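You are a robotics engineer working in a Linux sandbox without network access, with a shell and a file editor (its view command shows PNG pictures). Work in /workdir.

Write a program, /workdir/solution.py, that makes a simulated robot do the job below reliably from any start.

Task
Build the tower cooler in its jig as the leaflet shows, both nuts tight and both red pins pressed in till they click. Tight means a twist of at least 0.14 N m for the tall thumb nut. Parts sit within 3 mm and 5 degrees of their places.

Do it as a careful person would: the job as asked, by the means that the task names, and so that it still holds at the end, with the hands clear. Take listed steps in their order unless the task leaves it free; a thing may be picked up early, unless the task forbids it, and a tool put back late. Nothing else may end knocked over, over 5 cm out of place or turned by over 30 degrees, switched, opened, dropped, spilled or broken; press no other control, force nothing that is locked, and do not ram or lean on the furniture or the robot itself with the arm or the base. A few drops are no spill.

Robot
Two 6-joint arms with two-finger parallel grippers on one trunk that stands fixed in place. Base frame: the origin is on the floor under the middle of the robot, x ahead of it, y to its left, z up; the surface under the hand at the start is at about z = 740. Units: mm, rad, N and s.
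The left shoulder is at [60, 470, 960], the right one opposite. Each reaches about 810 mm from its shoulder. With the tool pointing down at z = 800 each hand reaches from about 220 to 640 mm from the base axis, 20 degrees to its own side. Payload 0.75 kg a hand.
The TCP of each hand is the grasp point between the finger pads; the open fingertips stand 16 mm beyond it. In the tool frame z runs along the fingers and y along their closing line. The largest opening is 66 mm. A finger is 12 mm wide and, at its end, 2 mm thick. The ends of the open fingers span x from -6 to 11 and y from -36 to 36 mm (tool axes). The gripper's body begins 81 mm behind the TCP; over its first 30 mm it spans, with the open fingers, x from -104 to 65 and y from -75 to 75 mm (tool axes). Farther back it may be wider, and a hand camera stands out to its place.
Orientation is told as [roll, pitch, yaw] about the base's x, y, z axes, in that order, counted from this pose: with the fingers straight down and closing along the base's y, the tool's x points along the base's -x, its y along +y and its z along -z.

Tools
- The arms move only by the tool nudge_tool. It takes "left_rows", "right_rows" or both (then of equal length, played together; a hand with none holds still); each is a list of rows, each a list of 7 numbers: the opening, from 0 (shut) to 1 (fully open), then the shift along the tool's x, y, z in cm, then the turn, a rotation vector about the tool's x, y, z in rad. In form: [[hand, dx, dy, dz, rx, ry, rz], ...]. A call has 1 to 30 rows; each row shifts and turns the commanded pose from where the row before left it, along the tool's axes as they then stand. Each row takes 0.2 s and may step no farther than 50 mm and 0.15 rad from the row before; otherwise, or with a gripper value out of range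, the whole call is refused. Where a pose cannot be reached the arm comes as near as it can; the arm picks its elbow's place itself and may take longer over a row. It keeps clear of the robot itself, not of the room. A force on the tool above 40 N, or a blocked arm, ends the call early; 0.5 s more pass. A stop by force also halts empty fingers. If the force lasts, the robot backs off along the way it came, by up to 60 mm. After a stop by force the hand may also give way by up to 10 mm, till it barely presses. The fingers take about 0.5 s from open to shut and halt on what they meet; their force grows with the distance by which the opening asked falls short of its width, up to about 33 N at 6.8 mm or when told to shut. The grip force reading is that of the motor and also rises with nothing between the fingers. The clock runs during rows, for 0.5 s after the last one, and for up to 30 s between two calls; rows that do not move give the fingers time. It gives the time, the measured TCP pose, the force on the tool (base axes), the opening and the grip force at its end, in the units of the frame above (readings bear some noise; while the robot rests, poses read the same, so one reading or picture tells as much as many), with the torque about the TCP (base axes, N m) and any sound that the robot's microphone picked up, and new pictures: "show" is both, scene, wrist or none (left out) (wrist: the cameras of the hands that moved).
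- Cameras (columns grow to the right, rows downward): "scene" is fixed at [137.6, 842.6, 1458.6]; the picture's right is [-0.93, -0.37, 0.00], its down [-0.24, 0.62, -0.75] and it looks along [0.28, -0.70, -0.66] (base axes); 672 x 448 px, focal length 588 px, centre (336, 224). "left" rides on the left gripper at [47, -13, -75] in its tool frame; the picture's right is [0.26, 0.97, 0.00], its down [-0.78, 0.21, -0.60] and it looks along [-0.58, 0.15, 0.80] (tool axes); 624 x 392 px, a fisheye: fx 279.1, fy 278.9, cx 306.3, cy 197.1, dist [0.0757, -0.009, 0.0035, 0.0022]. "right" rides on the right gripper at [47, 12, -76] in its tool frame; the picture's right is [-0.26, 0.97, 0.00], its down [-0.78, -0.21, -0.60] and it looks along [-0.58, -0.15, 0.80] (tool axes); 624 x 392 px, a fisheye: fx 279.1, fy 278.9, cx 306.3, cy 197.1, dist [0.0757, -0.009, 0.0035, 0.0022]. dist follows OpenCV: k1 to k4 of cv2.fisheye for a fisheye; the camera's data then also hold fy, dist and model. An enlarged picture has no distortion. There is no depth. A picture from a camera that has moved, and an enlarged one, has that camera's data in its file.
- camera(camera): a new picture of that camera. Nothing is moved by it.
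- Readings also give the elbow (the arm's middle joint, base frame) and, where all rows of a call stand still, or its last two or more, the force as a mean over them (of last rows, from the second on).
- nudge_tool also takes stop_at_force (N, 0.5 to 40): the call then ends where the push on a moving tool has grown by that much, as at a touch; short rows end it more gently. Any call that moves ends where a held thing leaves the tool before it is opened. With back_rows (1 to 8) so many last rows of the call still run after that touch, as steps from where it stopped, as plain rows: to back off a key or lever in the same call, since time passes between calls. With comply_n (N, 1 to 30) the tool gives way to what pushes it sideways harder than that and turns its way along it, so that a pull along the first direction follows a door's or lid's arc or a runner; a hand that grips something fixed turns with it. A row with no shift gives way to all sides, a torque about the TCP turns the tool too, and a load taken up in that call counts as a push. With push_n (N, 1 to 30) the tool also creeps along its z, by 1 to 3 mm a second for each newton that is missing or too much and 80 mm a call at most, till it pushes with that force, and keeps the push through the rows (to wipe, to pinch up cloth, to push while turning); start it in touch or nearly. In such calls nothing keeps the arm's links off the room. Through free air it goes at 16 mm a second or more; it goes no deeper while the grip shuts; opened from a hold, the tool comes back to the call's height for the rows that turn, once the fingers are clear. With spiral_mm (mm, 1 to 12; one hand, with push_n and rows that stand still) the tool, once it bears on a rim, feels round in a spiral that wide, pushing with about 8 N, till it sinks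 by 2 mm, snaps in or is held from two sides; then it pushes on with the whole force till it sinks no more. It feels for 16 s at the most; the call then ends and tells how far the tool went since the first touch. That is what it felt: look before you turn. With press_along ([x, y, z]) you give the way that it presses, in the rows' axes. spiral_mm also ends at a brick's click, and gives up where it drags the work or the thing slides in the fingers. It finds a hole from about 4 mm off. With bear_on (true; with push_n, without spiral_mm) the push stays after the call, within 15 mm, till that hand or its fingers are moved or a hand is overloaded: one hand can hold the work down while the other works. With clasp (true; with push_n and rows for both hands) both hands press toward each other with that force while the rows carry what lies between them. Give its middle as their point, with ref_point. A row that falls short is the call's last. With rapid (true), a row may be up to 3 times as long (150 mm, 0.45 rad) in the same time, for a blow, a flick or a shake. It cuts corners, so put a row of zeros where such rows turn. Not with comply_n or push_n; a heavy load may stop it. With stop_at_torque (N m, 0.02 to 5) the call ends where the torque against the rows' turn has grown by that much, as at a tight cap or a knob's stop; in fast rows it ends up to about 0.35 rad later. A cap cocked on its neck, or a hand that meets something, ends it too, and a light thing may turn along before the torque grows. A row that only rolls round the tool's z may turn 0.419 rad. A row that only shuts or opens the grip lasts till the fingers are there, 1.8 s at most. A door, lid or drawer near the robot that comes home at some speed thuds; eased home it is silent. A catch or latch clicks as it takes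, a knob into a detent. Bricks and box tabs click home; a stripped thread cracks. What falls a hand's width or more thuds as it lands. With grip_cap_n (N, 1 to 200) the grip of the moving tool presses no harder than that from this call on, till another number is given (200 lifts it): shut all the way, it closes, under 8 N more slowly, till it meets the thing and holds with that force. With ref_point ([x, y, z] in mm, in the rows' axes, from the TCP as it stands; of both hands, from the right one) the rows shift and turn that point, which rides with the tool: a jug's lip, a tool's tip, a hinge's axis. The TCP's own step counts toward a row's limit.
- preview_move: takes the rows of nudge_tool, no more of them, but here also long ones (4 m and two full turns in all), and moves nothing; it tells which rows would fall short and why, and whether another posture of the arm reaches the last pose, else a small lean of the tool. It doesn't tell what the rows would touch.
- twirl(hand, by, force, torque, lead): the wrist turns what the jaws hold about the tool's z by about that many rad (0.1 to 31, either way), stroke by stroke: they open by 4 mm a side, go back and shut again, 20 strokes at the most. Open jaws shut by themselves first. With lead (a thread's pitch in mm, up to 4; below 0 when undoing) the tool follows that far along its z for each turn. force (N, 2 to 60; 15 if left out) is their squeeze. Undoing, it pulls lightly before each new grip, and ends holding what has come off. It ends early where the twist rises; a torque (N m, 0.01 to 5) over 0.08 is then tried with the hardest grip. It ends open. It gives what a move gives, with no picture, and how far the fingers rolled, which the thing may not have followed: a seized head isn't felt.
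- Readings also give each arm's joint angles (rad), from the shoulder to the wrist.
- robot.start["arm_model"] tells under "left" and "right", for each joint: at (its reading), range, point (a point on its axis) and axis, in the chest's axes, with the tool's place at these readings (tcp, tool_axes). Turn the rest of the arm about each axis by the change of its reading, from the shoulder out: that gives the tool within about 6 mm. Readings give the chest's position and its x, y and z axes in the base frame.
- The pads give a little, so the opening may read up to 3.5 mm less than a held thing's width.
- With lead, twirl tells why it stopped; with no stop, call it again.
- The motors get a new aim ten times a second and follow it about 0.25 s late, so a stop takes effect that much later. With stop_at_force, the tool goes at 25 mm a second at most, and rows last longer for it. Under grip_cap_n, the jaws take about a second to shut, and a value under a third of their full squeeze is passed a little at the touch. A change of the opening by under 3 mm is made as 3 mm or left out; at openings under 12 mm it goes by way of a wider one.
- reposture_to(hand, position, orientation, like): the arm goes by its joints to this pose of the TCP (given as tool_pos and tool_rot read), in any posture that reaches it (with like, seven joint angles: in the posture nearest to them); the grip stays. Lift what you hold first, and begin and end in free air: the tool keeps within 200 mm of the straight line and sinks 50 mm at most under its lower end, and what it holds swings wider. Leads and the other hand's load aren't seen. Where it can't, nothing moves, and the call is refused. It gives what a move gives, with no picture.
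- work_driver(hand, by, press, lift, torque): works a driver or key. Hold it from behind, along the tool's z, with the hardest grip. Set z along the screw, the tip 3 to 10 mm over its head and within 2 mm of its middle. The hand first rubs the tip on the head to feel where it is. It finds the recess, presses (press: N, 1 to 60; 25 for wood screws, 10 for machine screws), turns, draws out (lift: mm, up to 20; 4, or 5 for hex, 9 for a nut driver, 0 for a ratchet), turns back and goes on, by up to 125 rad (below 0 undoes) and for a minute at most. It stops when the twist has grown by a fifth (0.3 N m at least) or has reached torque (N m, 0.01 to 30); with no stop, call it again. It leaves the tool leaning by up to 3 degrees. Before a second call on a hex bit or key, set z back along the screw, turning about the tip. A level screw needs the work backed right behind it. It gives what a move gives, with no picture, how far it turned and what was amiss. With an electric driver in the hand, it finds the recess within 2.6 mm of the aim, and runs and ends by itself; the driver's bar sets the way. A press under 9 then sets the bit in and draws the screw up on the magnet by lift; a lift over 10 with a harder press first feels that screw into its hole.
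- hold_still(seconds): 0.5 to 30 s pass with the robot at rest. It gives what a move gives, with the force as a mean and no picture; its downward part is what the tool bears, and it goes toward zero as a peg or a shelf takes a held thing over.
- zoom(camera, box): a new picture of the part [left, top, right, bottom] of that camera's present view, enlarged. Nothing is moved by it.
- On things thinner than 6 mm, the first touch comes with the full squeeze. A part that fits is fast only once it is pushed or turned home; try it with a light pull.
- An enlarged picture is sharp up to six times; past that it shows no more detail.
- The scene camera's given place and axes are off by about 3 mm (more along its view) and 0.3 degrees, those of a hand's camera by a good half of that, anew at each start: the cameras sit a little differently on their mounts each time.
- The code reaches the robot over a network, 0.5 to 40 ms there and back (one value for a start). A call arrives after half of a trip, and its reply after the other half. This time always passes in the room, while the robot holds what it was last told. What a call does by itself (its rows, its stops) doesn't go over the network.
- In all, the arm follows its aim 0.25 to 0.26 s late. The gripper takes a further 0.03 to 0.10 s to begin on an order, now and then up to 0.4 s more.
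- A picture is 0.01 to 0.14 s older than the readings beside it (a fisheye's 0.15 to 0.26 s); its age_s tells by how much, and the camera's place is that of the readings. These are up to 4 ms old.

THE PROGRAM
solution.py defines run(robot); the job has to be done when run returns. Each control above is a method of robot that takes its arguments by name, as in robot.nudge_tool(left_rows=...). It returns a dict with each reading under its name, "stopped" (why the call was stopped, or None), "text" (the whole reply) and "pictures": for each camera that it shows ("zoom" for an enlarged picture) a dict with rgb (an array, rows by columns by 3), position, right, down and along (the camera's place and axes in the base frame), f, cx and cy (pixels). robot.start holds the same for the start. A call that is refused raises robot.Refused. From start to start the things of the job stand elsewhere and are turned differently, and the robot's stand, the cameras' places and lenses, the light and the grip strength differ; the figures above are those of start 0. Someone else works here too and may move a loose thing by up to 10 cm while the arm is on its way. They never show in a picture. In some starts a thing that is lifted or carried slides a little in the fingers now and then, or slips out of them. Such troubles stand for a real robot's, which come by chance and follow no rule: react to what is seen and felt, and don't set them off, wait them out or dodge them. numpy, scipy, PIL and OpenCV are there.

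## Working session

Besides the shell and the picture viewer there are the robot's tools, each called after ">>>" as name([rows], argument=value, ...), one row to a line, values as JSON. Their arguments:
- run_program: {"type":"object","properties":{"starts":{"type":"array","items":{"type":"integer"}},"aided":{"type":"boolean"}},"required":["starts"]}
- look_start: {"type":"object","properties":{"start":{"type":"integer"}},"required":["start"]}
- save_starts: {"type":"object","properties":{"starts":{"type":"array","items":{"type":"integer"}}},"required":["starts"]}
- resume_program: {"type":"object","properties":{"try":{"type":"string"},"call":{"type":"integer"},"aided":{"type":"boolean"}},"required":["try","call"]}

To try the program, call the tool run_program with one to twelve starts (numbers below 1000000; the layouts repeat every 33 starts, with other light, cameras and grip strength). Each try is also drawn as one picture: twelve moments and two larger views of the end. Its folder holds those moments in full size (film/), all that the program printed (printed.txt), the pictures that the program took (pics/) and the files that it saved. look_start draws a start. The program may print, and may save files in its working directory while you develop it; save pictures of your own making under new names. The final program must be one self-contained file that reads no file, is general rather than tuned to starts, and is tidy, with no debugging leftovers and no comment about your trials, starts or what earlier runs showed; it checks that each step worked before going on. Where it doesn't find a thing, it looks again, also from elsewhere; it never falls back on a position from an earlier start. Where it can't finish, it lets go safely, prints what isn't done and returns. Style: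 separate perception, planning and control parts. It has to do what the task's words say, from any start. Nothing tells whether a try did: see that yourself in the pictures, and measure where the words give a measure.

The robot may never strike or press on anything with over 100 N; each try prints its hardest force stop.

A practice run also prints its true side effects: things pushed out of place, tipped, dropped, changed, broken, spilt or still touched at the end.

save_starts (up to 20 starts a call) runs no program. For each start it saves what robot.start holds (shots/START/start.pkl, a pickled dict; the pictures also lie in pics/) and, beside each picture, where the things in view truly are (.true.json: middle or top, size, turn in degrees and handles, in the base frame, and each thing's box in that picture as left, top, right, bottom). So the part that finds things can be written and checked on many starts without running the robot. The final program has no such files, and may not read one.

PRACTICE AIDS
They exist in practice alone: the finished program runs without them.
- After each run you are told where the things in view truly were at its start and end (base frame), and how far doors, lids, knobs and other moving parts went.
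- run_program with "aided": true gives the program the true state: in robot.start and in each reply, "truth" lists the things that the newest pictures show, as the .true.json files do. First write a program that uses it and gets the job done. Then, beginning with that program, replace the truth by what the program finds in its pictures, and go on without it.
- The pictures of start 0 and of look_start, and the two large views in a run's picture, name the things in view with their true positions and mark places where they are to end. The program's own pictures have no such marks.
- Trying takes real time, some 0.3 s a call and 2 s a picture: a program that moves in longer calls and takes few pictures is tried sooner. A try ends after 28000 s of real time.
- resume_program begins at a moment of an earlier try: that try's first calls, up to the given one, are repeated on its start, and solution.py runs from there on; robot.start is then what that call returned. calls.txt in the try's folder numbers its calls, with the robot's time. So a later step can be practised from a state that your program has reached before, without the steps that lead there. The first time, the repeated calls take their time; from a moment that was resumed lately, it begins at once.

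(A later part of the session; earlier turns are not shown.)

View /workdir/v/o0.png

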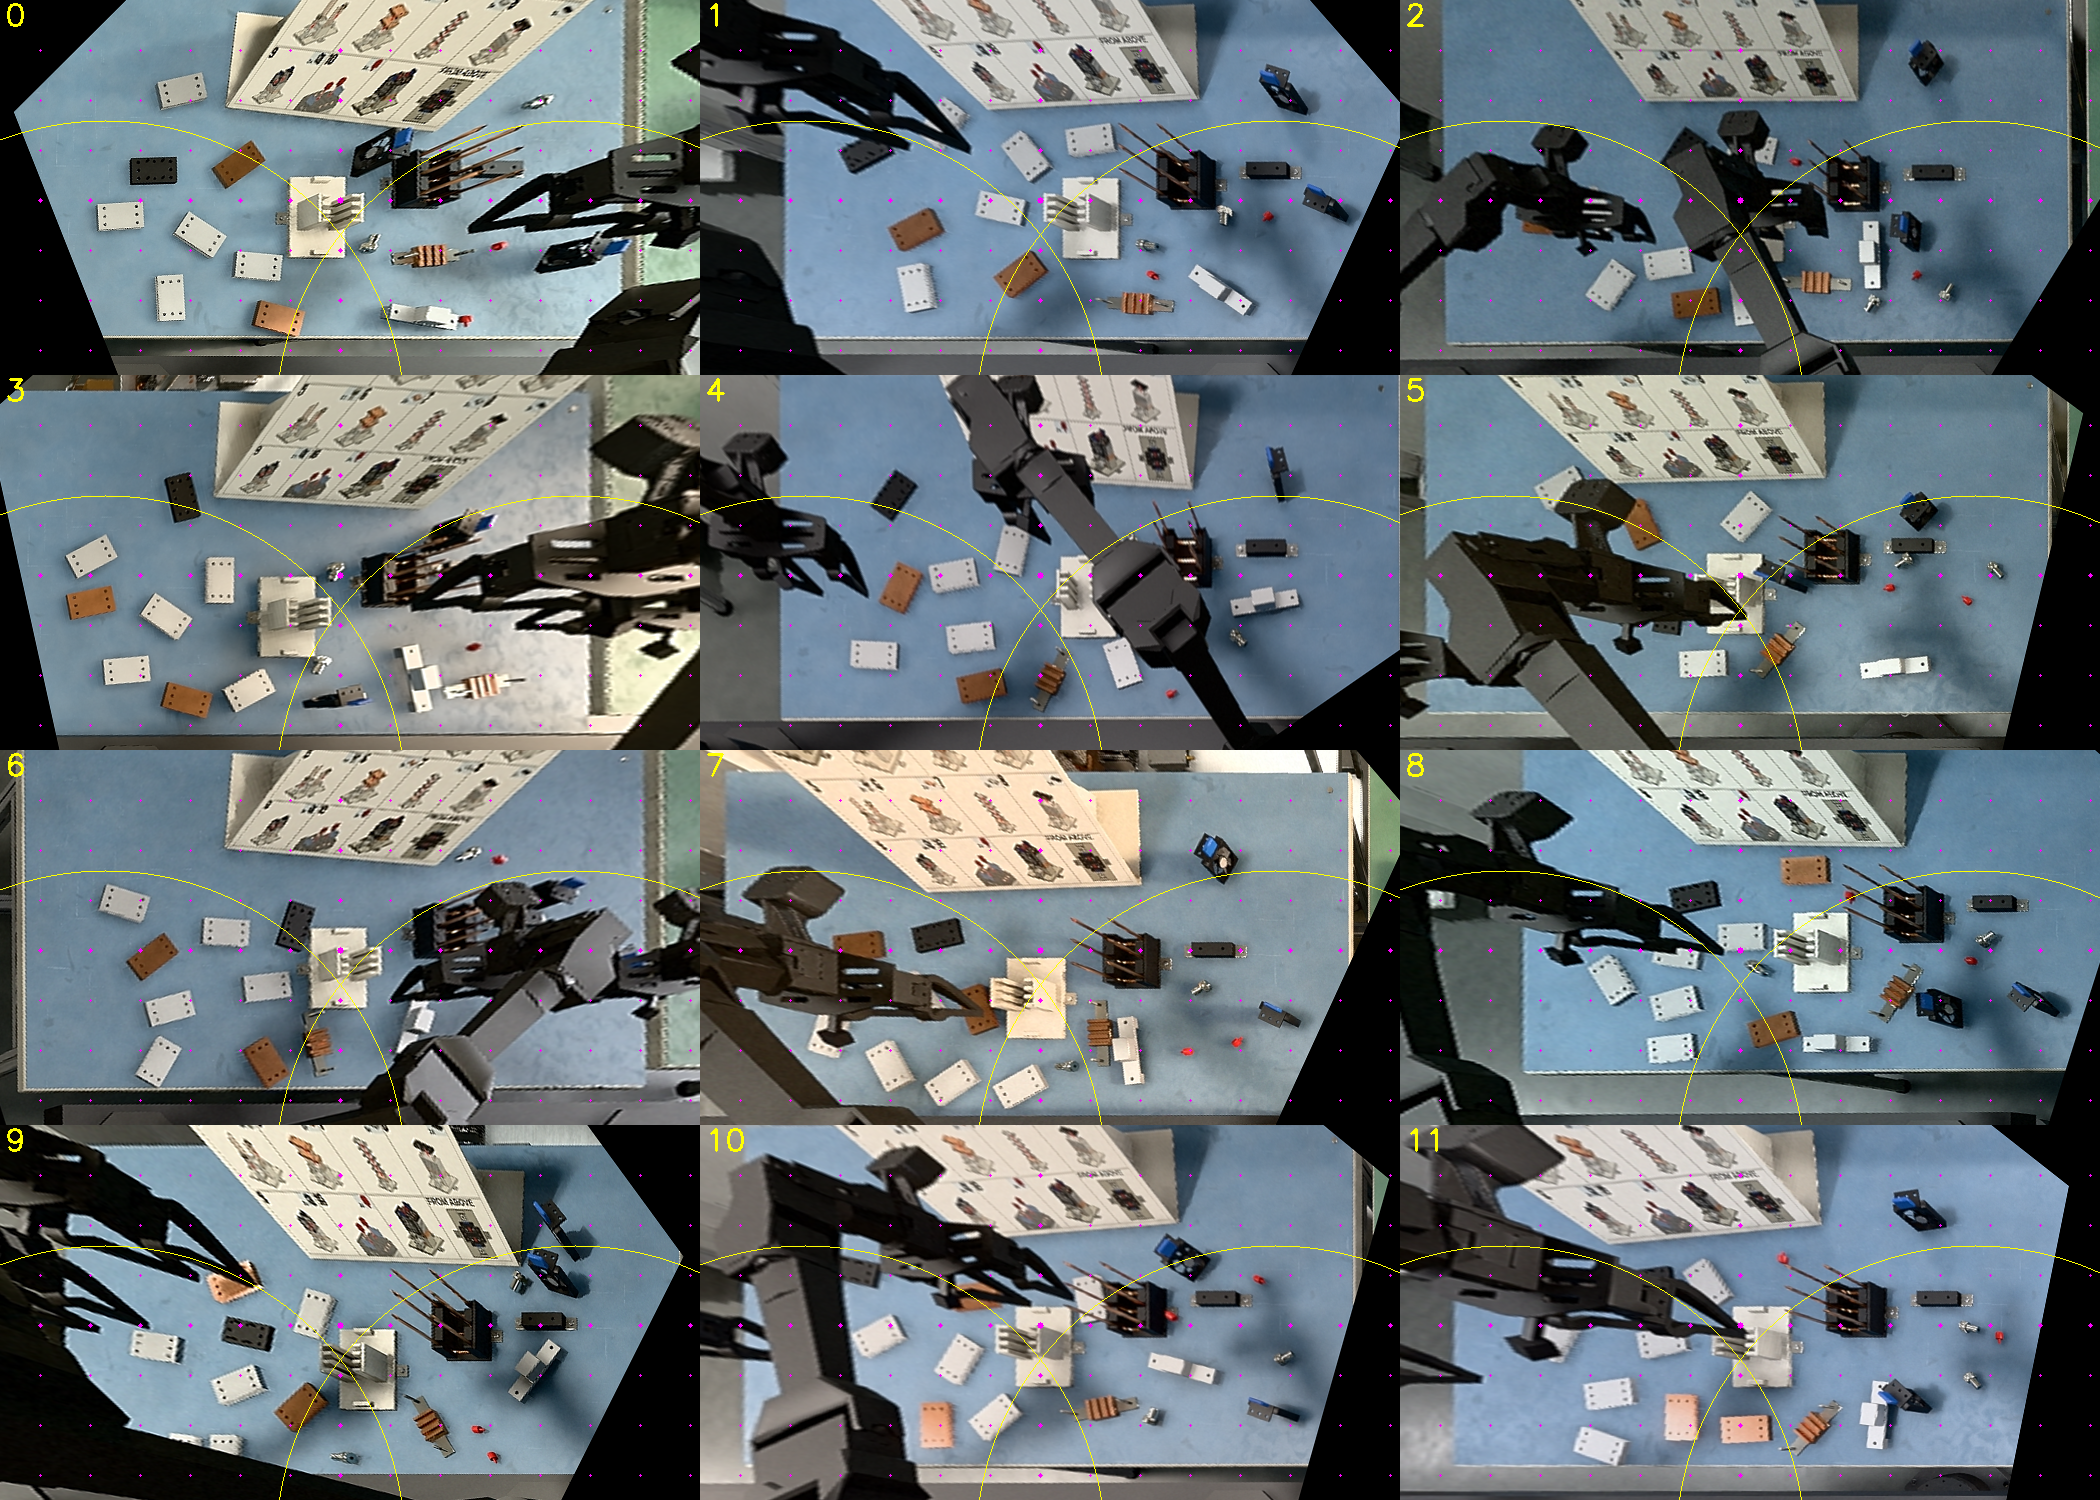

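View /workdir/v/o12.png

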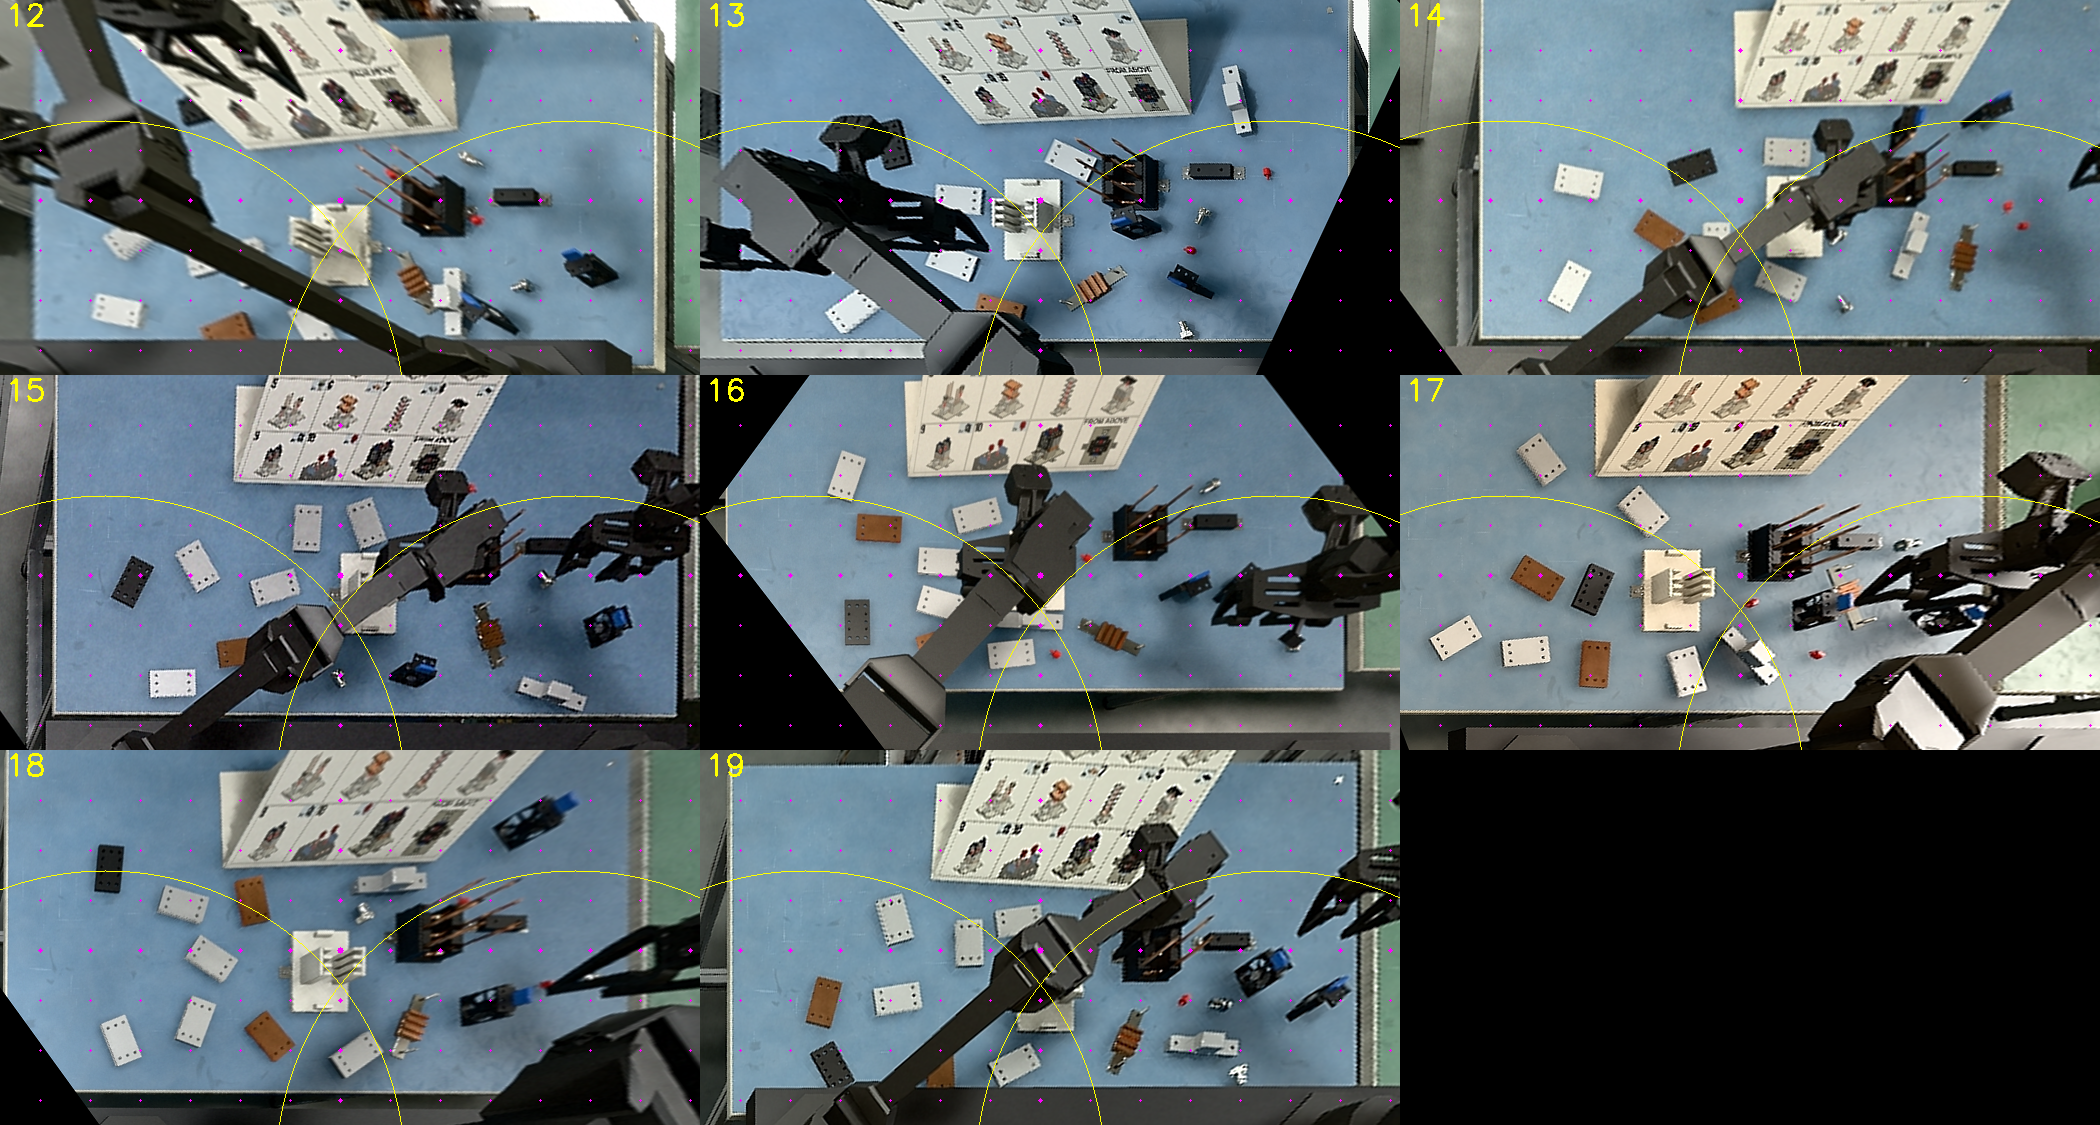

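```bash
cd /workdir
cat > dev/kin0.py <<'EOF'
import numpy as np, pickle, time, os
import cv2
from scipy.spatial.transform import Rotation as Rot
R0=np.diag([-1.,1,-1])
SIDE={'left':-1,'right':1}
def rz(a): c,s=np.cos(a),np.sin(a); return np.array([[c,-s,0],[s,c,0],[0,0,1.]])
def ry(a): c,s=np.cos(a),np.sin(a); return np.array([[c,0,s],[0,1.,0],[-s,0,c]])
def rx(a): c,s=np.cos(a),np.sin(a); return np.array([[1.,0,0],[0,c,-s],[0,s,c]])
def TT(R,p):
    T=np.eye(4); T[:3,:3]=R; T[:3,3]=p; return T
UP=np.hypot(300,60); OFF=np.arctan2(60,300)
def fk(h,q):
    s=SIDE[h]; S=np.array([60,-470*s,960.])
    A=rz(s*q[0]); E=S+A@ry(q[1])@[60,0,300.]
    B=A@ry(q[1]+q[2]); W=E+B@[0,0,300.]
    R=B@rz(s*q[3])@ry(q[4])@rz(s*q[5])
    return TT(R,W+200*R[:,2])
def ik(h,T):
    s=SIDE[h]; S=np.array([60,-470*s,960.])
    w=T[:3,3]-200*T[:3,2]-S; d=np.linalg.norm(w)
    if d>600: return None
    az=np.arctan2(w[1],w[0]); el=np.arctan2(np.hypot(w[0],w[1]),w[2])
    a=np.arccos((UP**2+d*d-300**2)/(2*UP*d)); b=np.pi-np.arccos((UP**2+300**2-d*d)/(2*UP*300))
    q2=el-a-OFF; q3=b+OFF
    M=(rz(az)@ry(q2+q3)).T@T[:3,:3]
    q5=np.arccos(np.clip(M[2,2],-1,1)); q4=np.arctan2(M[1,2],M[0,2]); q6=np.arctan2(M[2,1],-M[2,0])
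    q=np.array([s*az,q2,q3,s*q4,q5,s*q6])
    if abs(q[3])>2.9 or q5>2.15 or abs(q[5])>2.95 or q2>1.2: return None
    return q
def rpy(R): return Rot.from_matrix(R@R0.T).as_euler('xyz')
def readpose(r,h): return TT(Rot.from_euler('xyz',r[h+'_tool_rot']).as_matrix()@R0,r[h+'_tool_pos'])
def rep(robot,h,T):
    q=ik(h,T)
    return robot.reposture_to(hand=h,position=[float(x) for x in T[:3,3]],orientation=[float(x) for x in rpy(T[:3,:3])],like=[float(x) for x in np.insert(q,2,0)])
def fish(t,p):
    t=np.atleast_2d(t); r=np.hypot(*t.T)+1e-9; th=np.arctan(r); k=p['dist']
    td=th*(1+k[0]*th**2+k[1]*th**4+k[2]*th**6+k[3]*th**8)
    return t*(td/r)[:,None]*[p['f'],p['fy']]+[p['cx'],p['cy']]
def strip(r): return {k:v for k,v in r.items() if k not in('pictures','text')}
EOF
cat dev/kin0.py > solution.py; cat >> solution.py <<'EOF'
def run(robot):
    t0=time.time()
    S=robot.start; data=[]; 
    truth={}
    for t in S['truth']: truth.setdefault(t['name'],[]).append(t)
    cam={}
    for h in SIDE:
        p=S['pictures'][h]; cam[h]=np.linalg.inv(readpose(S,h))@TT(np.array([p['right'],p['down'],p['along']]).T,p['position'])
    home={h:TT(rz(-1.0*-SIDE[h]*-1)@R0,[250,-SIDE[h]*560,1050]) for h in SIDE}
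    for h in SIDE: rep(robot,h,home[h])
    sc=S['pictures']['scene']
    data.append(('scene',None,None,robot.camera(camera='scene')['pictures']['scene'],None))
    ry_=truth['u-shaped heat pipe'][1]['centre']
    jig=np.array([ry_[0]-70,ry_[1]+200,765.])
    def sczoom(P,half,tag):
        v=np.array(P)-sc['position']; d=v@sc['along']; u=v@sc['right']/d*sc['f']+sc['cx']; w=v@sc['down']/d*sc['f']+sc['cy']; a=half/d*sc['f']
        b=[float(x) for x in (max(0,u-1.5*a),max(0,w-a),min(672,u+1.5*a),min(448,w+a))]
        return robot.zoom(camera='scene',box=b)['pictures']['zoom']
    def look(h,tag,P,yaw,tilt,hgt,half):
        T=TT(rz(yaw)@R0@ry(tilt),[0,0,0]); T[:3,3]=P-T[:3,:3]@[25,0,hgt]
        if ik(h,T) is None or T[2,3]<850: return False
        U=T.copy(); U[2,3]=max(U[2,3],900)
        try: rep(robot,h,T)
        except robot.Refused as e: print(tag,e); return False
        r=robot.hold_still(seconds=0.5)
        C=readpose(r,h)@cam[h]; v=C[:3,:3].T@(P-C[:3,3]); c=v[:2]/v[2]
        for hf in ([half/v[2]]+([1.0] if tag=='jig' else [])):
            px=fish(c+hf*np.array([[-1,0],[1,0],[0,-.3],[0,.3]]),S['pictures'][h])
            box=[float(x) for x in (max(0,px[0,0]),max(0,px[2,1]),min(624,px[1,0]),min(392,px[3,1]))]
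            data.append((tag,h,strip(r),robot.zoom(camera=h,box=box)['pictures']['zoom'],box))
        return True
    def around(h,tag,P,half,n,hgt=150):
        P=np.array(P,float); s=SIDE[h]; az=np.arctan2(P[1]+470*s,P[0]-60); k=0
        for dy,tl in [(0,.5),(1.2,.5),(-1.2,.5),(2.6,-.5),(0,0),(-2,-.5),(.6,.8),(-.6,.8),(-2.6,-.9)]:
            for sg in (1,):
                if k<n: k+=look(h,tag,P,az+dy,-tl,hgt+(40 if abs(tl)>.7 else 0),half)
        print(tag,k,round(time.time()-t0))
    around('left','jig',jig,115,5,190)
    around('left','cover',truth['top cover'][0]['centre'],70,3)
    around('left','cu',truth['copper fin pack'][1]['centre'],70,3)
    around('left','al',truth['aluminium fin pack'][1]['centre'],70,2)
    rep(robot,'left',home['left'])
    around('right','jig',jig,115,4,190)
    around('right','rack',np.array(ry_)+[0,0,-10],100,4,200)
    around('right','base',truth['grooved base'][0]['centre'],85,4,170)
    around('right','bridge',truth['clamp bridge'][0]['centre'],85,4,170)
    around('right','nut',truth['tall thumb nut'][0]['centre'],40,3,170)
    around('right','fan',truth['clip-on fan'][0]['centre'],70,5,170)
    around('right','block',np.array(ry_)+[25,-160,-50],75,2,170)
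    # gripper against the table, seen by the scene camera
    for yaw,op in [(0,1),(1.57,1),(-1.57,1),(0.8,1),(0,0),(1.57,0.33)]:
        P=np.array([400,-380,950.]) if sc['position'][1]<0 else np.array([400,380,950.])
        h='right' if P[1]<0 else 'left'
        if h=='left': rep(robot,'right',home['right'])
        v=P+[0,0,50]-sc['position']; v/=np.linalg.norm(v)
        z=np.array([0,0,-1.]); z=z-v*(z@v); z/=np.linalg.norm(z)
        R=np.array([-v,np.cross(z,-v),z]).T@rz(yaw)
        T=TT(R,P)
        if ik(h,T) is None: T=TT(R@rz(np.pi),P)
        if ik(h,T) is None: print('no',yaw); continue
        try: rep(robot,h,T)
        except robot.Refused as e: print(e); continue
        r=robot.nudge_tool(**{h+'_rows':[[op,0,0,0,0,0,0]]*3})
        data.append(('grip',h,strip(r),sczoom(P-R[:,2]*70,110,'grip'),None))
    pickle.dump((strip(S),S['pictures'],data),open('data.pkl','wb'))
    print('done',time.time()-t0)
EOF
python3 - <<'EOF'
import sys; sys.path.insert(0,'/workdir/dev')
from kin0 import *
d=pickle.load(open('/workdir/shots/3/start.pkl','rb'))
for h in SIDE:
    q=np.delete(d[h+'_joint angles'],2); T=fk(h,q); print(np.round(T-readpose(d,h),3)[:3], ik(h,T)-q)
    T=TT(rz(-1.0*-SIDE[h]*-1)@R0,[250,-SIDE[h]*560,1050]); print(ik(h,T))
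print(d.keys())
EOF
```

```text
[[ 0.     0.002 -0.001  0.411]
 [ 0.002  0.    -0.001 -0.546]
 [ 0.001 -0.001 -0.    -0.51 ]] [ 0.00000000e+00 -2.56739074e-16  6.66133815e-16 -2.05637907e-18
 -4.44089210e-16  0.00000000e+00]
[-0.44237422 -0.49513818  2.07420164 -0.          1.56252919  0.55762578]
[[ 0.     0.    -0.     0.62 ]
 [ 0.    -0.    -0.    -0.024]
 [ 0.    -0.     0.     0.016]] [ 0.00000000e+00 -5.55111512e-16  4.44089210e-16 -1.64728937e-18
  0.00000000e+00  1.11022302e-16]
[-0.44237422 -0.49513818  2.07420164  0.          1.56252919  0.55762578]
dict_keys(['stopped', 'text', 't', 'left_tool_pos', 'left_tool_rot', 'left_force', 'left_torque', 'left_width', 'left_grasp_force', 'left_joint angles', 'left_elbow', 'right_tool_pos', 'right_tool_rot', 'right_force', 'right_torque', 'right_width', 'right_grasp_force', 'right_joint angles', 'right_elbow', 'chest position', 'chest axes', 'pictures', 'arm_model'])
```

>>> run_program(starts=[0,1,7], aided=true)

```text
start 0: the program ran to its end; ended at 171 s after 154 calls; force stops 0; side effects: none; picture: runs/005_start0/film.png
truly, at the start (base frame, mm): grooved base middle [383.0, -172.0, 755.0], turned -176.0 degrees; u-shaped heat pipe middle [493.0, -150.0, 799.0], turned -90.0 degrees; u-shaped heat pipe middle [531.0, -150.0, 799.0], turned -90.0 degrees; u-shaped heat pipe middle [567.0, -150.0, 799.0], turned -90.0 degrees; clamp bridge middle [261.0, -152.0, 758.0], turned -10.0 degrees; copper fin pack middle [566.0, 206.0, 744.0], turned 126.0 degrees; copper fin pack middle [259.0, 125.0, 744.0], turned 76.0 degrees; aluminium fin pack middle [462.0, 443.0, 744.0], turned -86.0 degrees; aluminium fin pack middle [363.0, 168.0, 744.0], turned -95.0 degrees; aluminium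 fin pack middle [299.0, 341.0, 744.0], turned -177.0 degrees; aluminium fin pack middle [425.0, 283.0, 744.0], turned 57.0 degrees; aluminium fin pack middle [712.0, 322.0, 744.0], turned 103.0 degrees; top cover middle [553.0, 376.0, 748.0], turned -88.0 degrees; clip-on fan middle [383.0, -408.0, 781.0], turned -33.0 degrees; clip-on fan middle [571.0, -43.0, 781.0], turned 170.0 degrees; tall thumb nut middle [406.0, -51.0, 751.0], turned -26.0 degrees
truly, at the end (base frame, mm): grooved base middle [383.0, -172.0, 755.0], turned -176.0 degrees; u-shaped heat pipe middle [493.0, -150.0, 799.0], turned -90.0 degrees; u-shaped heat pipe middle [531.0, -150.0, 799.0], turned -90.0 degrees; u-shaped heat pipe middle [567.0, -150.0, 799.0], turned -90.0 degrees; clamp bridge middle [261.0, -152.0, 758.0], turned -10.0 degrees; copper fin pack middle [566.0, 206.0, 744.0], turned 126.0 degrees; copper fin pack middle [259.0, 125.0, 744.0], turned 76.0 degrees; aluminium fin pack middle [462.0, 443.0, 744.0], turned -86.0 degrees; aluminium fin pack middle [363.0, 168.0, 744.0], turned -95.0 degrees; aluminium fin pack middle [299.0, 341.0, 744.0], turned -177.0 degrees; aluminium fin pack middle [425.0, 283.0, 744.0], turned 57.0 degrees; aluminium fin pack middle [712.0, 322.0, 744.0], turned 103.0 degrees; top cover middle [553.0, 376.0, 748.0], turned -88.0 degrees; clip-on fan middle [383.0, -408.0, 781.0], turned -33.0 degrees; clip-on fan middle [571.0, -43.0, 781.0], turned 170.0 degrees; tall thumb nut middle [406.0, -51.0, 751.0], turned -26.0 degrees
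jig 5 32
cover 3 43
cu 3 55
al 2 62
jig 4 89
rack 4 108
base 4 124
bridge 4 140
nut 3 151
fan 5 170
block 2 176
done 197.0196681022644

start 1: the program ran to its end; ended at 164 s after 148 calls; force stops 0; side effects: none; picture: runs/005_start1/film.png
truly, at the start (base frame, mm): grooved base middle [289.0, -195.0, 755.0], turned -3.0 degrees; u-shaped heat pipe middle [493.0, -300.0, 799.0], turned -90.0 degrees; u-shaped heat pipe middle [531.0, -300.0, 799.0], turned -90.0 degrees; u-shaped heat pipe middle [567.0, -300.0, 799.0], turned -90.0 degrees; clamp bridge middle [315.0, -365.0, 758.0], turned 145.0 degrees; copper fin pack middle [438.0, 250.0, 744.0], turned -63.0 degrees; copper fin pack middle [349.0, 41.0, 744.0], turned 127.0 degrees; aluminium fin pack middle [321.0, 248.0, 744.0], turned 11.0 degrees; aluminium fin pack middle [650.0, 197.0, 744.0], turned 143.0 degrees; aluminium fin pack middle [583.0, 29.0, 744.0], turned 38.0 degrees; aluminium fin pack middle [480.0, 78.0, 744.0], turned 78.0 degrees; aluminium fin pack middle [617.0, -100.0, 744.0], turned 99.0 degrees; top cover middle [593.0, 351.0, 748.0], turned -63.0 degrees; clip-on fan middle [466.0, -579.0, 781.0], turned 67.0 degrees; clip-on fan middle [695.0, -503.0, 781.0], turned -107.0 degrees; tall thumb nut middle [403.0, -221.0, 751.0], turned -96.0 degrees
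truly, at the end (base frame, mm): grooved base middle [289.0, -195.0, 755.0], turned -3.0 degrees; u-shaped heat pipe middle [493.0, -300.0, 799.0], turned -90.0 degrees; u-shaped heat pipe middle [531.0, -300.0, 799.0], turned -90.0 degrees; u-shaped heat pipe middle [567.0, -300.0, 799.0], turned -90.0 degrees; clamp bridge middle [315.0, -365.0, 758.0], turned 145.0 degrees; copper fin pack middle [438.0, 250.0, 744.0], turned -63.0 degrees; copper fin pack middle [349.0, 41.0, 744.0], turned 127.0 degrees; aluminium fin pack middle [321.0, 248.0, 744.0], turned 11.0 degrees; aluminium fin pack middle [650.0, 197.0, 744.0], turned 143.0 degrees; aluminium fin pack middle [583.0, 29.0, 744.0], turned 38.0 degrees; aluminium fin pack middle [480.0, 78.0, 744.0], turned 78.0 degrees; aluminium fin pack middle [617.0, -100.0, 744.0], turned 99.0 degrees; top cover middle [593.0, 351.0, 748.0], turned -63.0 degrees; clip-on fan middle [466.0, -579.0, 781.0], turned 67.0 degrees; clip-on fan middle [695.0, -503.0, 781.0], turned -107.0 degrees; tall thumb nut middle [403.0, -221.0, 751.0], turned -96.0 degrees
jig 5 32
cover 3 43
cu 3 54
al 2 61
jig 4 87
rack 4 106
base 4 124
bridge 4 142
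nut 3 154
fan 5 173
block 2 179
done 196.02279090881348

start 7: the program ran to its end; ended at 166 s after 148 calls; force stops 0; side effects: none; picture: runs/005_start7/film.png
truly, at the start (base frame, mm): grooved base middle [341.0, -130.0, 755.0], turned -88.0 degrees; u-shaped heat pipe middle [443.0, -200.0, 799.0], turned -90.0 degrees; u-shaped heat pipe middle [481.0, -200.0, 799.0], turned -90.0 degrees; u-shaped heat pipe middle [517.0, -200.0, 799.0], turned -90.0 degrees; clamp bridge middle [304.0, -193.0, 758.0], turned -83.0 degrees; copper fin pack middle [514.0, 349.0, 744.0], turned -83.0 degrees; copper fin pack middle [388.0, 117.0, 744.0], turned 20.0 degrees; aluminium fin pack middle [242.0, 165.0, 744.0], turned -56.0 degrees; aluminium fin pack middle [234.0, 30.0, 744.0], turned -61.0 degrees; aluminium fin pack middle [343.0, 407.0, 744.0], turned -18.0 degrees; aluminium fin pack middle [413.0, 231.0, 744.0], turned 37.0 degrees; aluminium fin pack middle [275.0, 289.0, 744.0], turned -152.0 degrees; top cover middle [535.0, 195.0, 748.0], turned 103.0 degrees; clip-on fan middle [363.0, -493.0, 781.0], turned 65.0 degrees; clip-on fan middle [673.0, -373.0, 781.0], turned -29.0 degrees; tall thumb nut middle [427.0, -332.0, 751.0], turned 121.0 degrees
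truly, at the end (base frame, mm): grooved base middle [341.0, -130.0, 755.0], turned -88.0 degrees; u-shaped heat pipe middle [443.0, -200.0, 799.0], turned -90.0 degrees; u-shaped heat pipe middle [481.0, -200.0, 799.0], turned -90.0 degrees; u-shaped heat pipe middle [517.0, -200.0, 799.0], turned -90.0 degrees; clamp bridge middle [304.0, -193.0, 758.0], turned -83.0 degrees; copper fin pack middle [514.0, 349.0, 744.0], turned -83.0 degrees; copper fin pack middle [388.0, 117.0, 744.0], turned 20.0 degrees; aluminium fin pack middle [242.0, 165.0, 744.0], turned -56.0 degrees; aluminium fin pack middle [234.0, 30.0, 744.0], turned -61.0 degrees; aluminium fin pack middle [343.0, 407.0, 744.0], turned -18.0 degrees; aluminium fin pack middle [413.0, 231.0, 744.0], turned 37.0 degrees; aluminium fin pack middle [275.0, 289.0, 744.0], turned -152.0 degrees; top cover middle [535.0, 195.0, 748.0], turned 103.0 degrees; clip-on fan middle [363.0, -493.0, 781.0], turned 65.0 degrees; clip-on fan middle [673.0, -373.0, 781.0], turned -29.0 degrees; tall thumb nut middle [427.0, -332.0, 751.0], turned 121.0 degrees
jig 5 32
cover 3 43
cu 3 54
al 2 62
jig 4 90
rack 4 111
base 4 128
bridge 4 144
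nut 3 156
fan 5 173
block 2 179
done 197.60137367248535
```

```bash
cd /workdir; ls runs; tail -n 3 runs/*/printed.txt | tail -20 | cut -c1-200
```

```text
002_start0
003_start0
004_start0
005_start0
005_start1
005_start7

==> runs/004_start0/printed.txt <==
fingers rolled: 0.0
strokes: 0
stopped: the jaws are shut, and hold nothing

==> runs/005_start0/printed.txt <==
fan 5 170
block 2 176
done 197.0196681022644

==> runs/005_start1/printed.txt <==
fan 5 173
block 2 179
done 196.02279090881348

==> runs/005_start7/printed.txt <==
fan 5 173
block 2 179
done 197.60137367248535
```

```bash
cd /workdir
cat > dev/vw.py <<'EOF'
import pickle, numpy as np, cv2, sys
def load(s): return pickle.load(open(f'/workdir/runs/005_start{s}/data.pkl','rb'))
def mont(ims,n,fn,scale=1):
    H=max(i.shape[0] for i in ims); W=max(i.shape[1] for i in ims)
    ims=[np.pad(i,((0,H-i.shape[0]),(0,W-i.shape[1]),(0,0))) for i in ims]
    while len(ims)%n: ims.append(ims[0]*0)
    m=np.vstack([np.hstack(ims[i:i+n]) for i in range(0,len(ims),n)])
    if scale!=1: m=cv2.resize(m,None,fx=scale,fy=scale,interpolation=cv2.INTER_AREA if scale<1 else cv2.INTER_CUBIC)
    cv2.imwrite(fn,m[...,::-1])
def gam(im,g=0.55): return (255*(im/255.)**g).astype('u1')
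if __name__=='__main__':
    S,P,D=load(sys.argv[1]); tags=sys.argv[2].split(',')
    ims=[]
    for i,d in enumerate(D):
        if d[0] in tags or str(i) in tags:
            im=d[3]['rgb'].copy()
            if d[0] in('grip','fan','cover','rack','block'): im=gam(im)
            cv2.putText(im,str(i),(5,25),0,.8,(255,255,0),2); ims.append(im)
    mont(ims,3,'/workdir/v/a.png')
EOF
python3 dev/vw.py 0 grip; cp v/a.png v/b.png; python3 dev/vw.py 0 base,bridge,block
```

```text
(no output)
```

View /workdir/v/b.png

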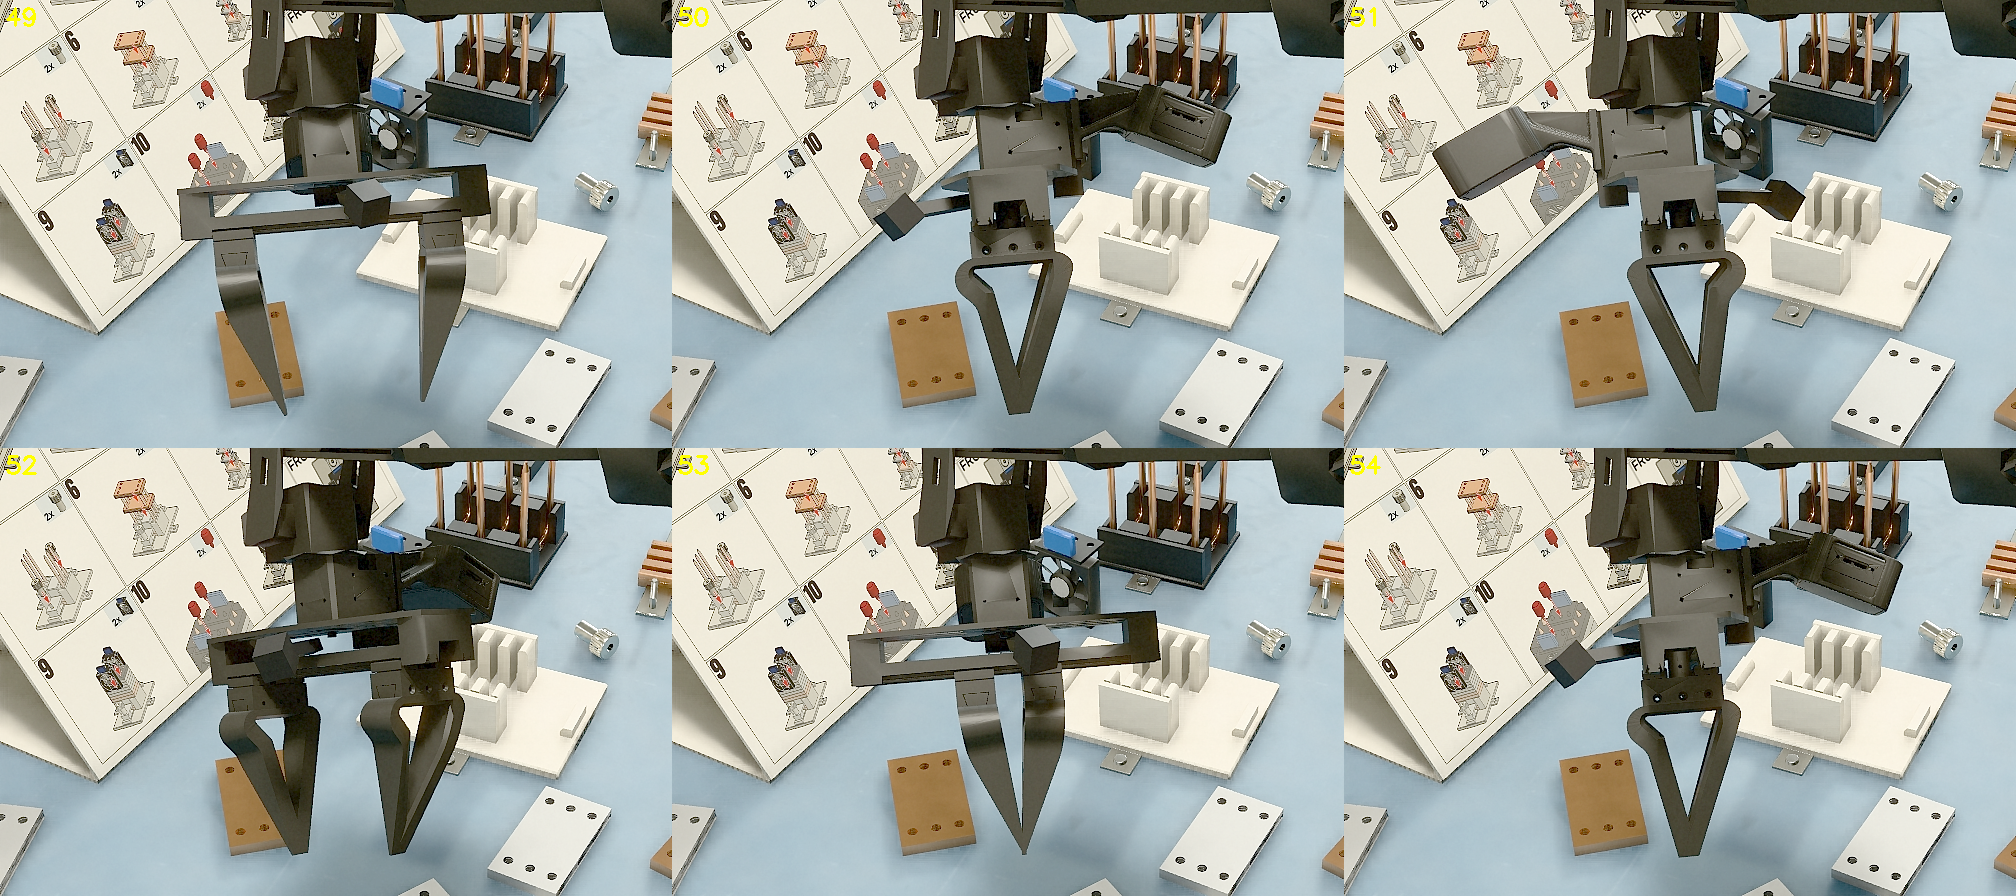

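View /workdir/v/a.png

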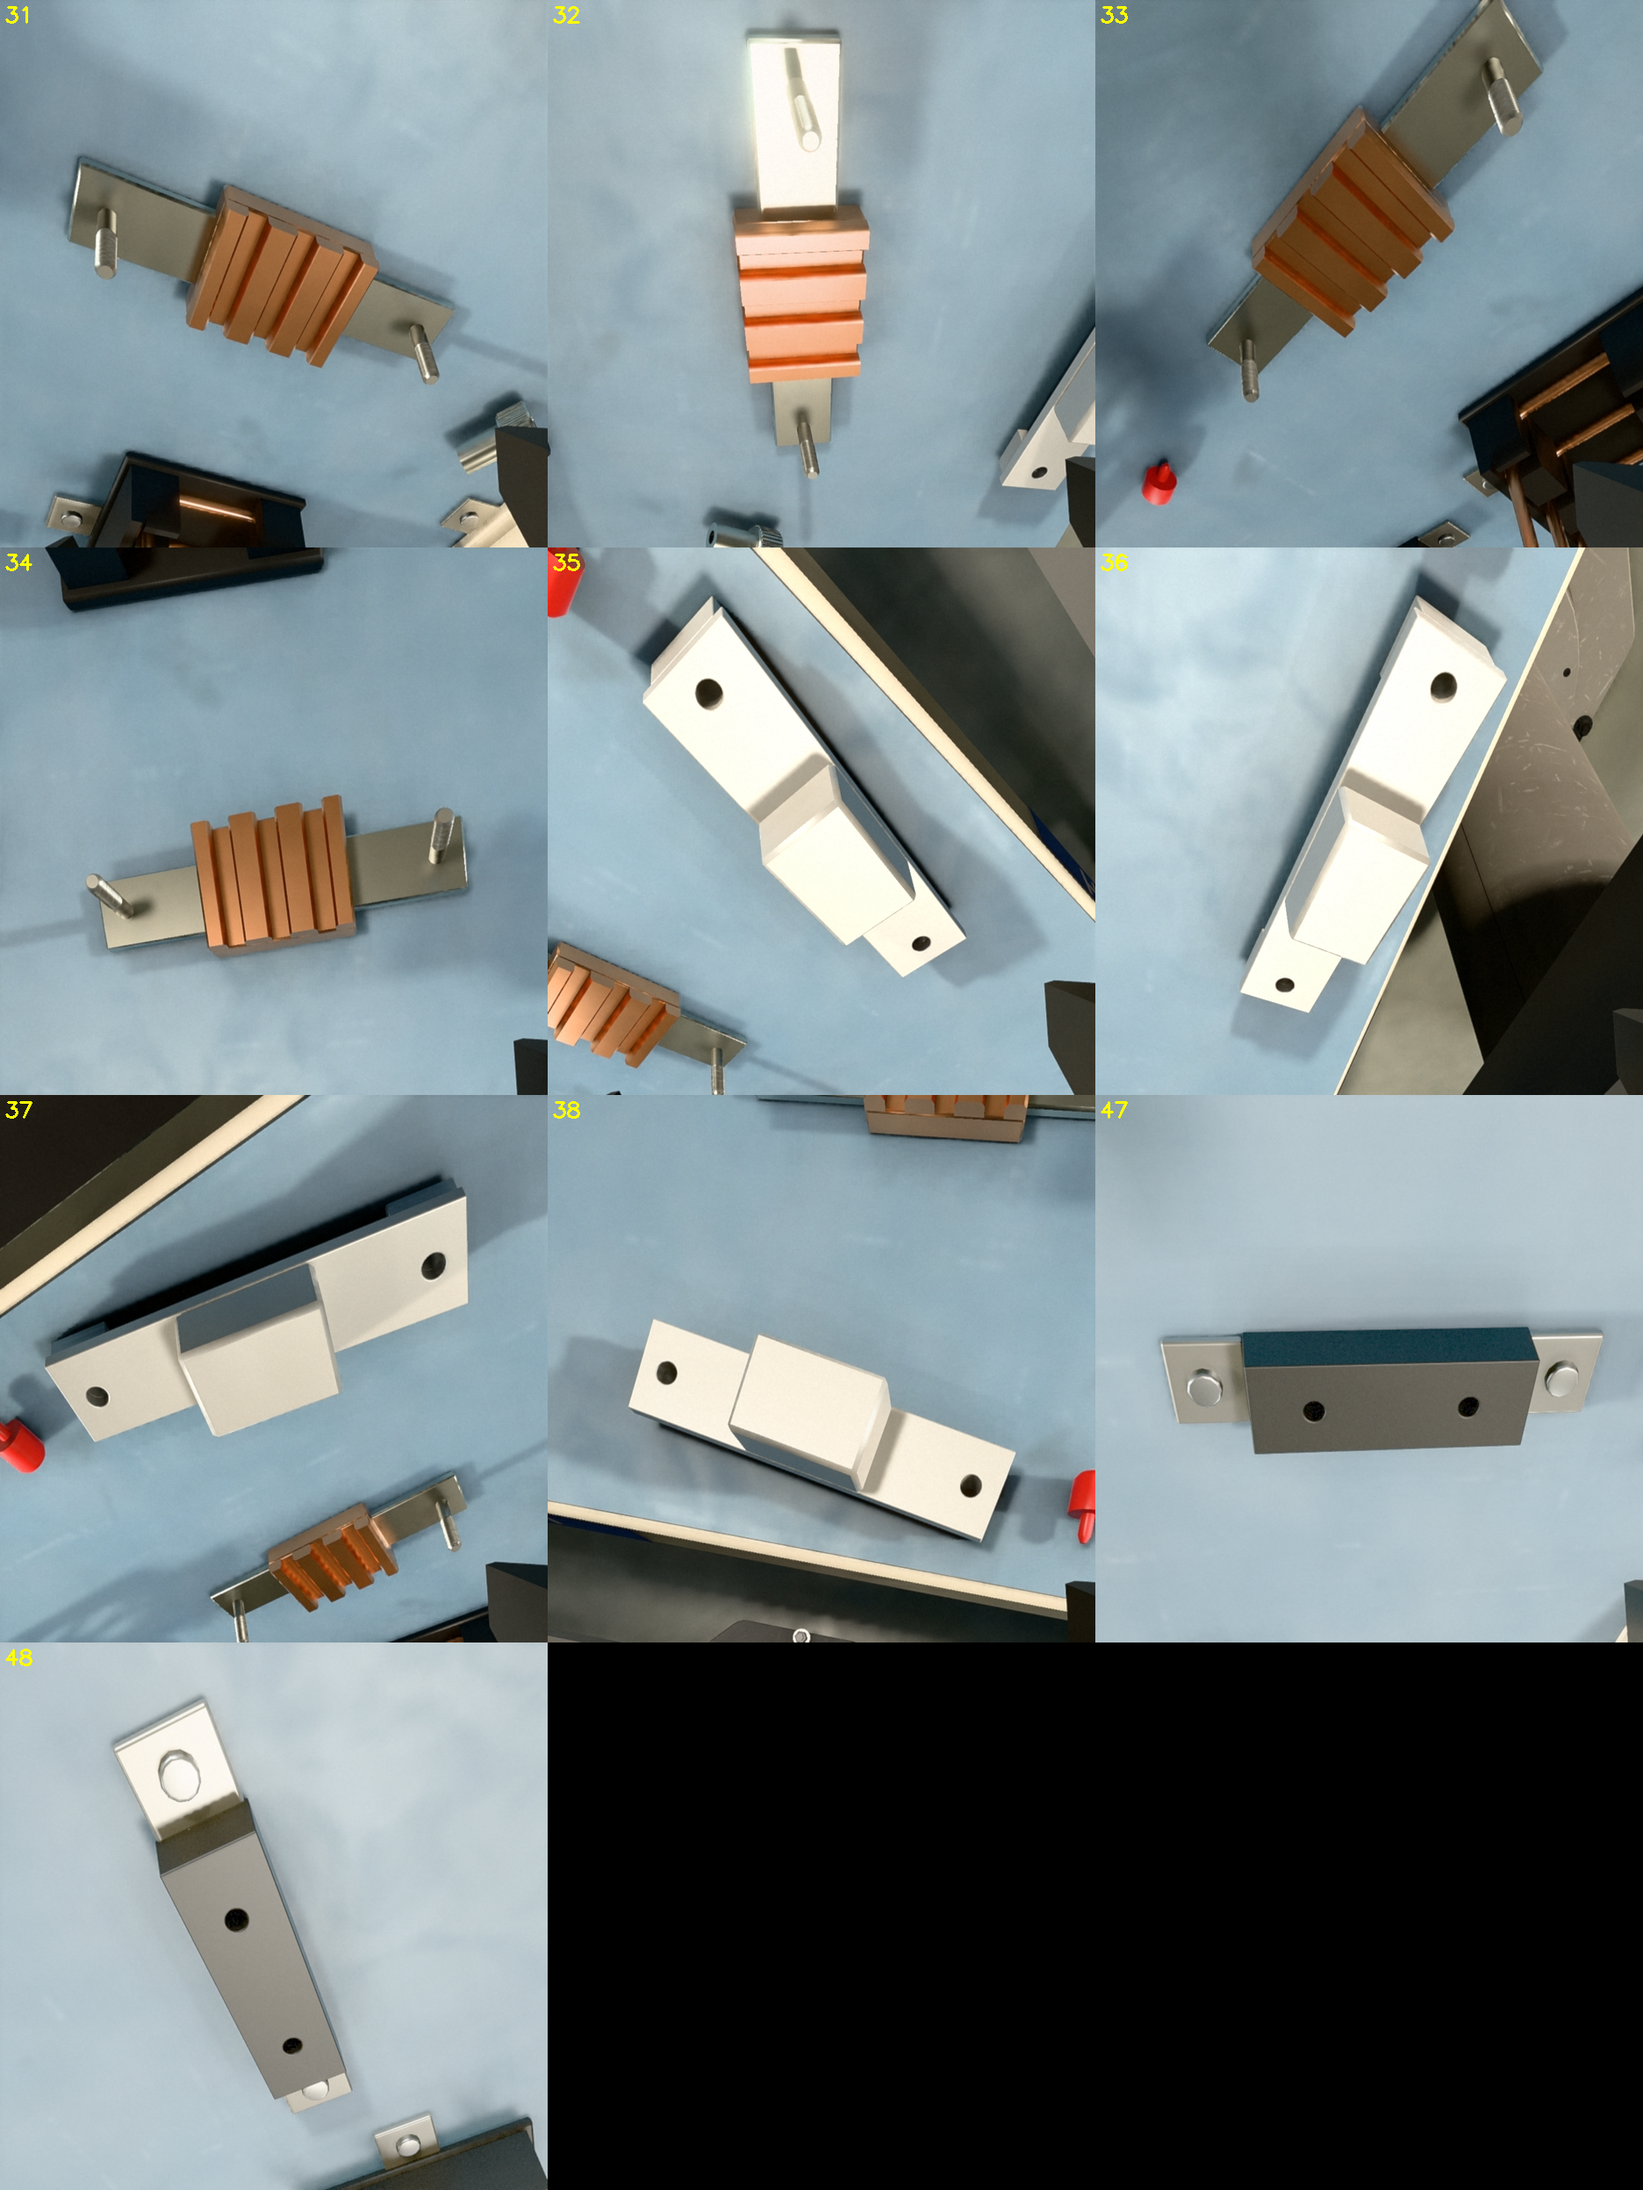

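```bash
cd /workdir; python3 dev/vw.py 0 1,3,5,11,12,14,15,39,41; cp v/a.png v/b.png; python3 dev/vw.py 0 27,28,30,fan
```

```text
(no output)
```

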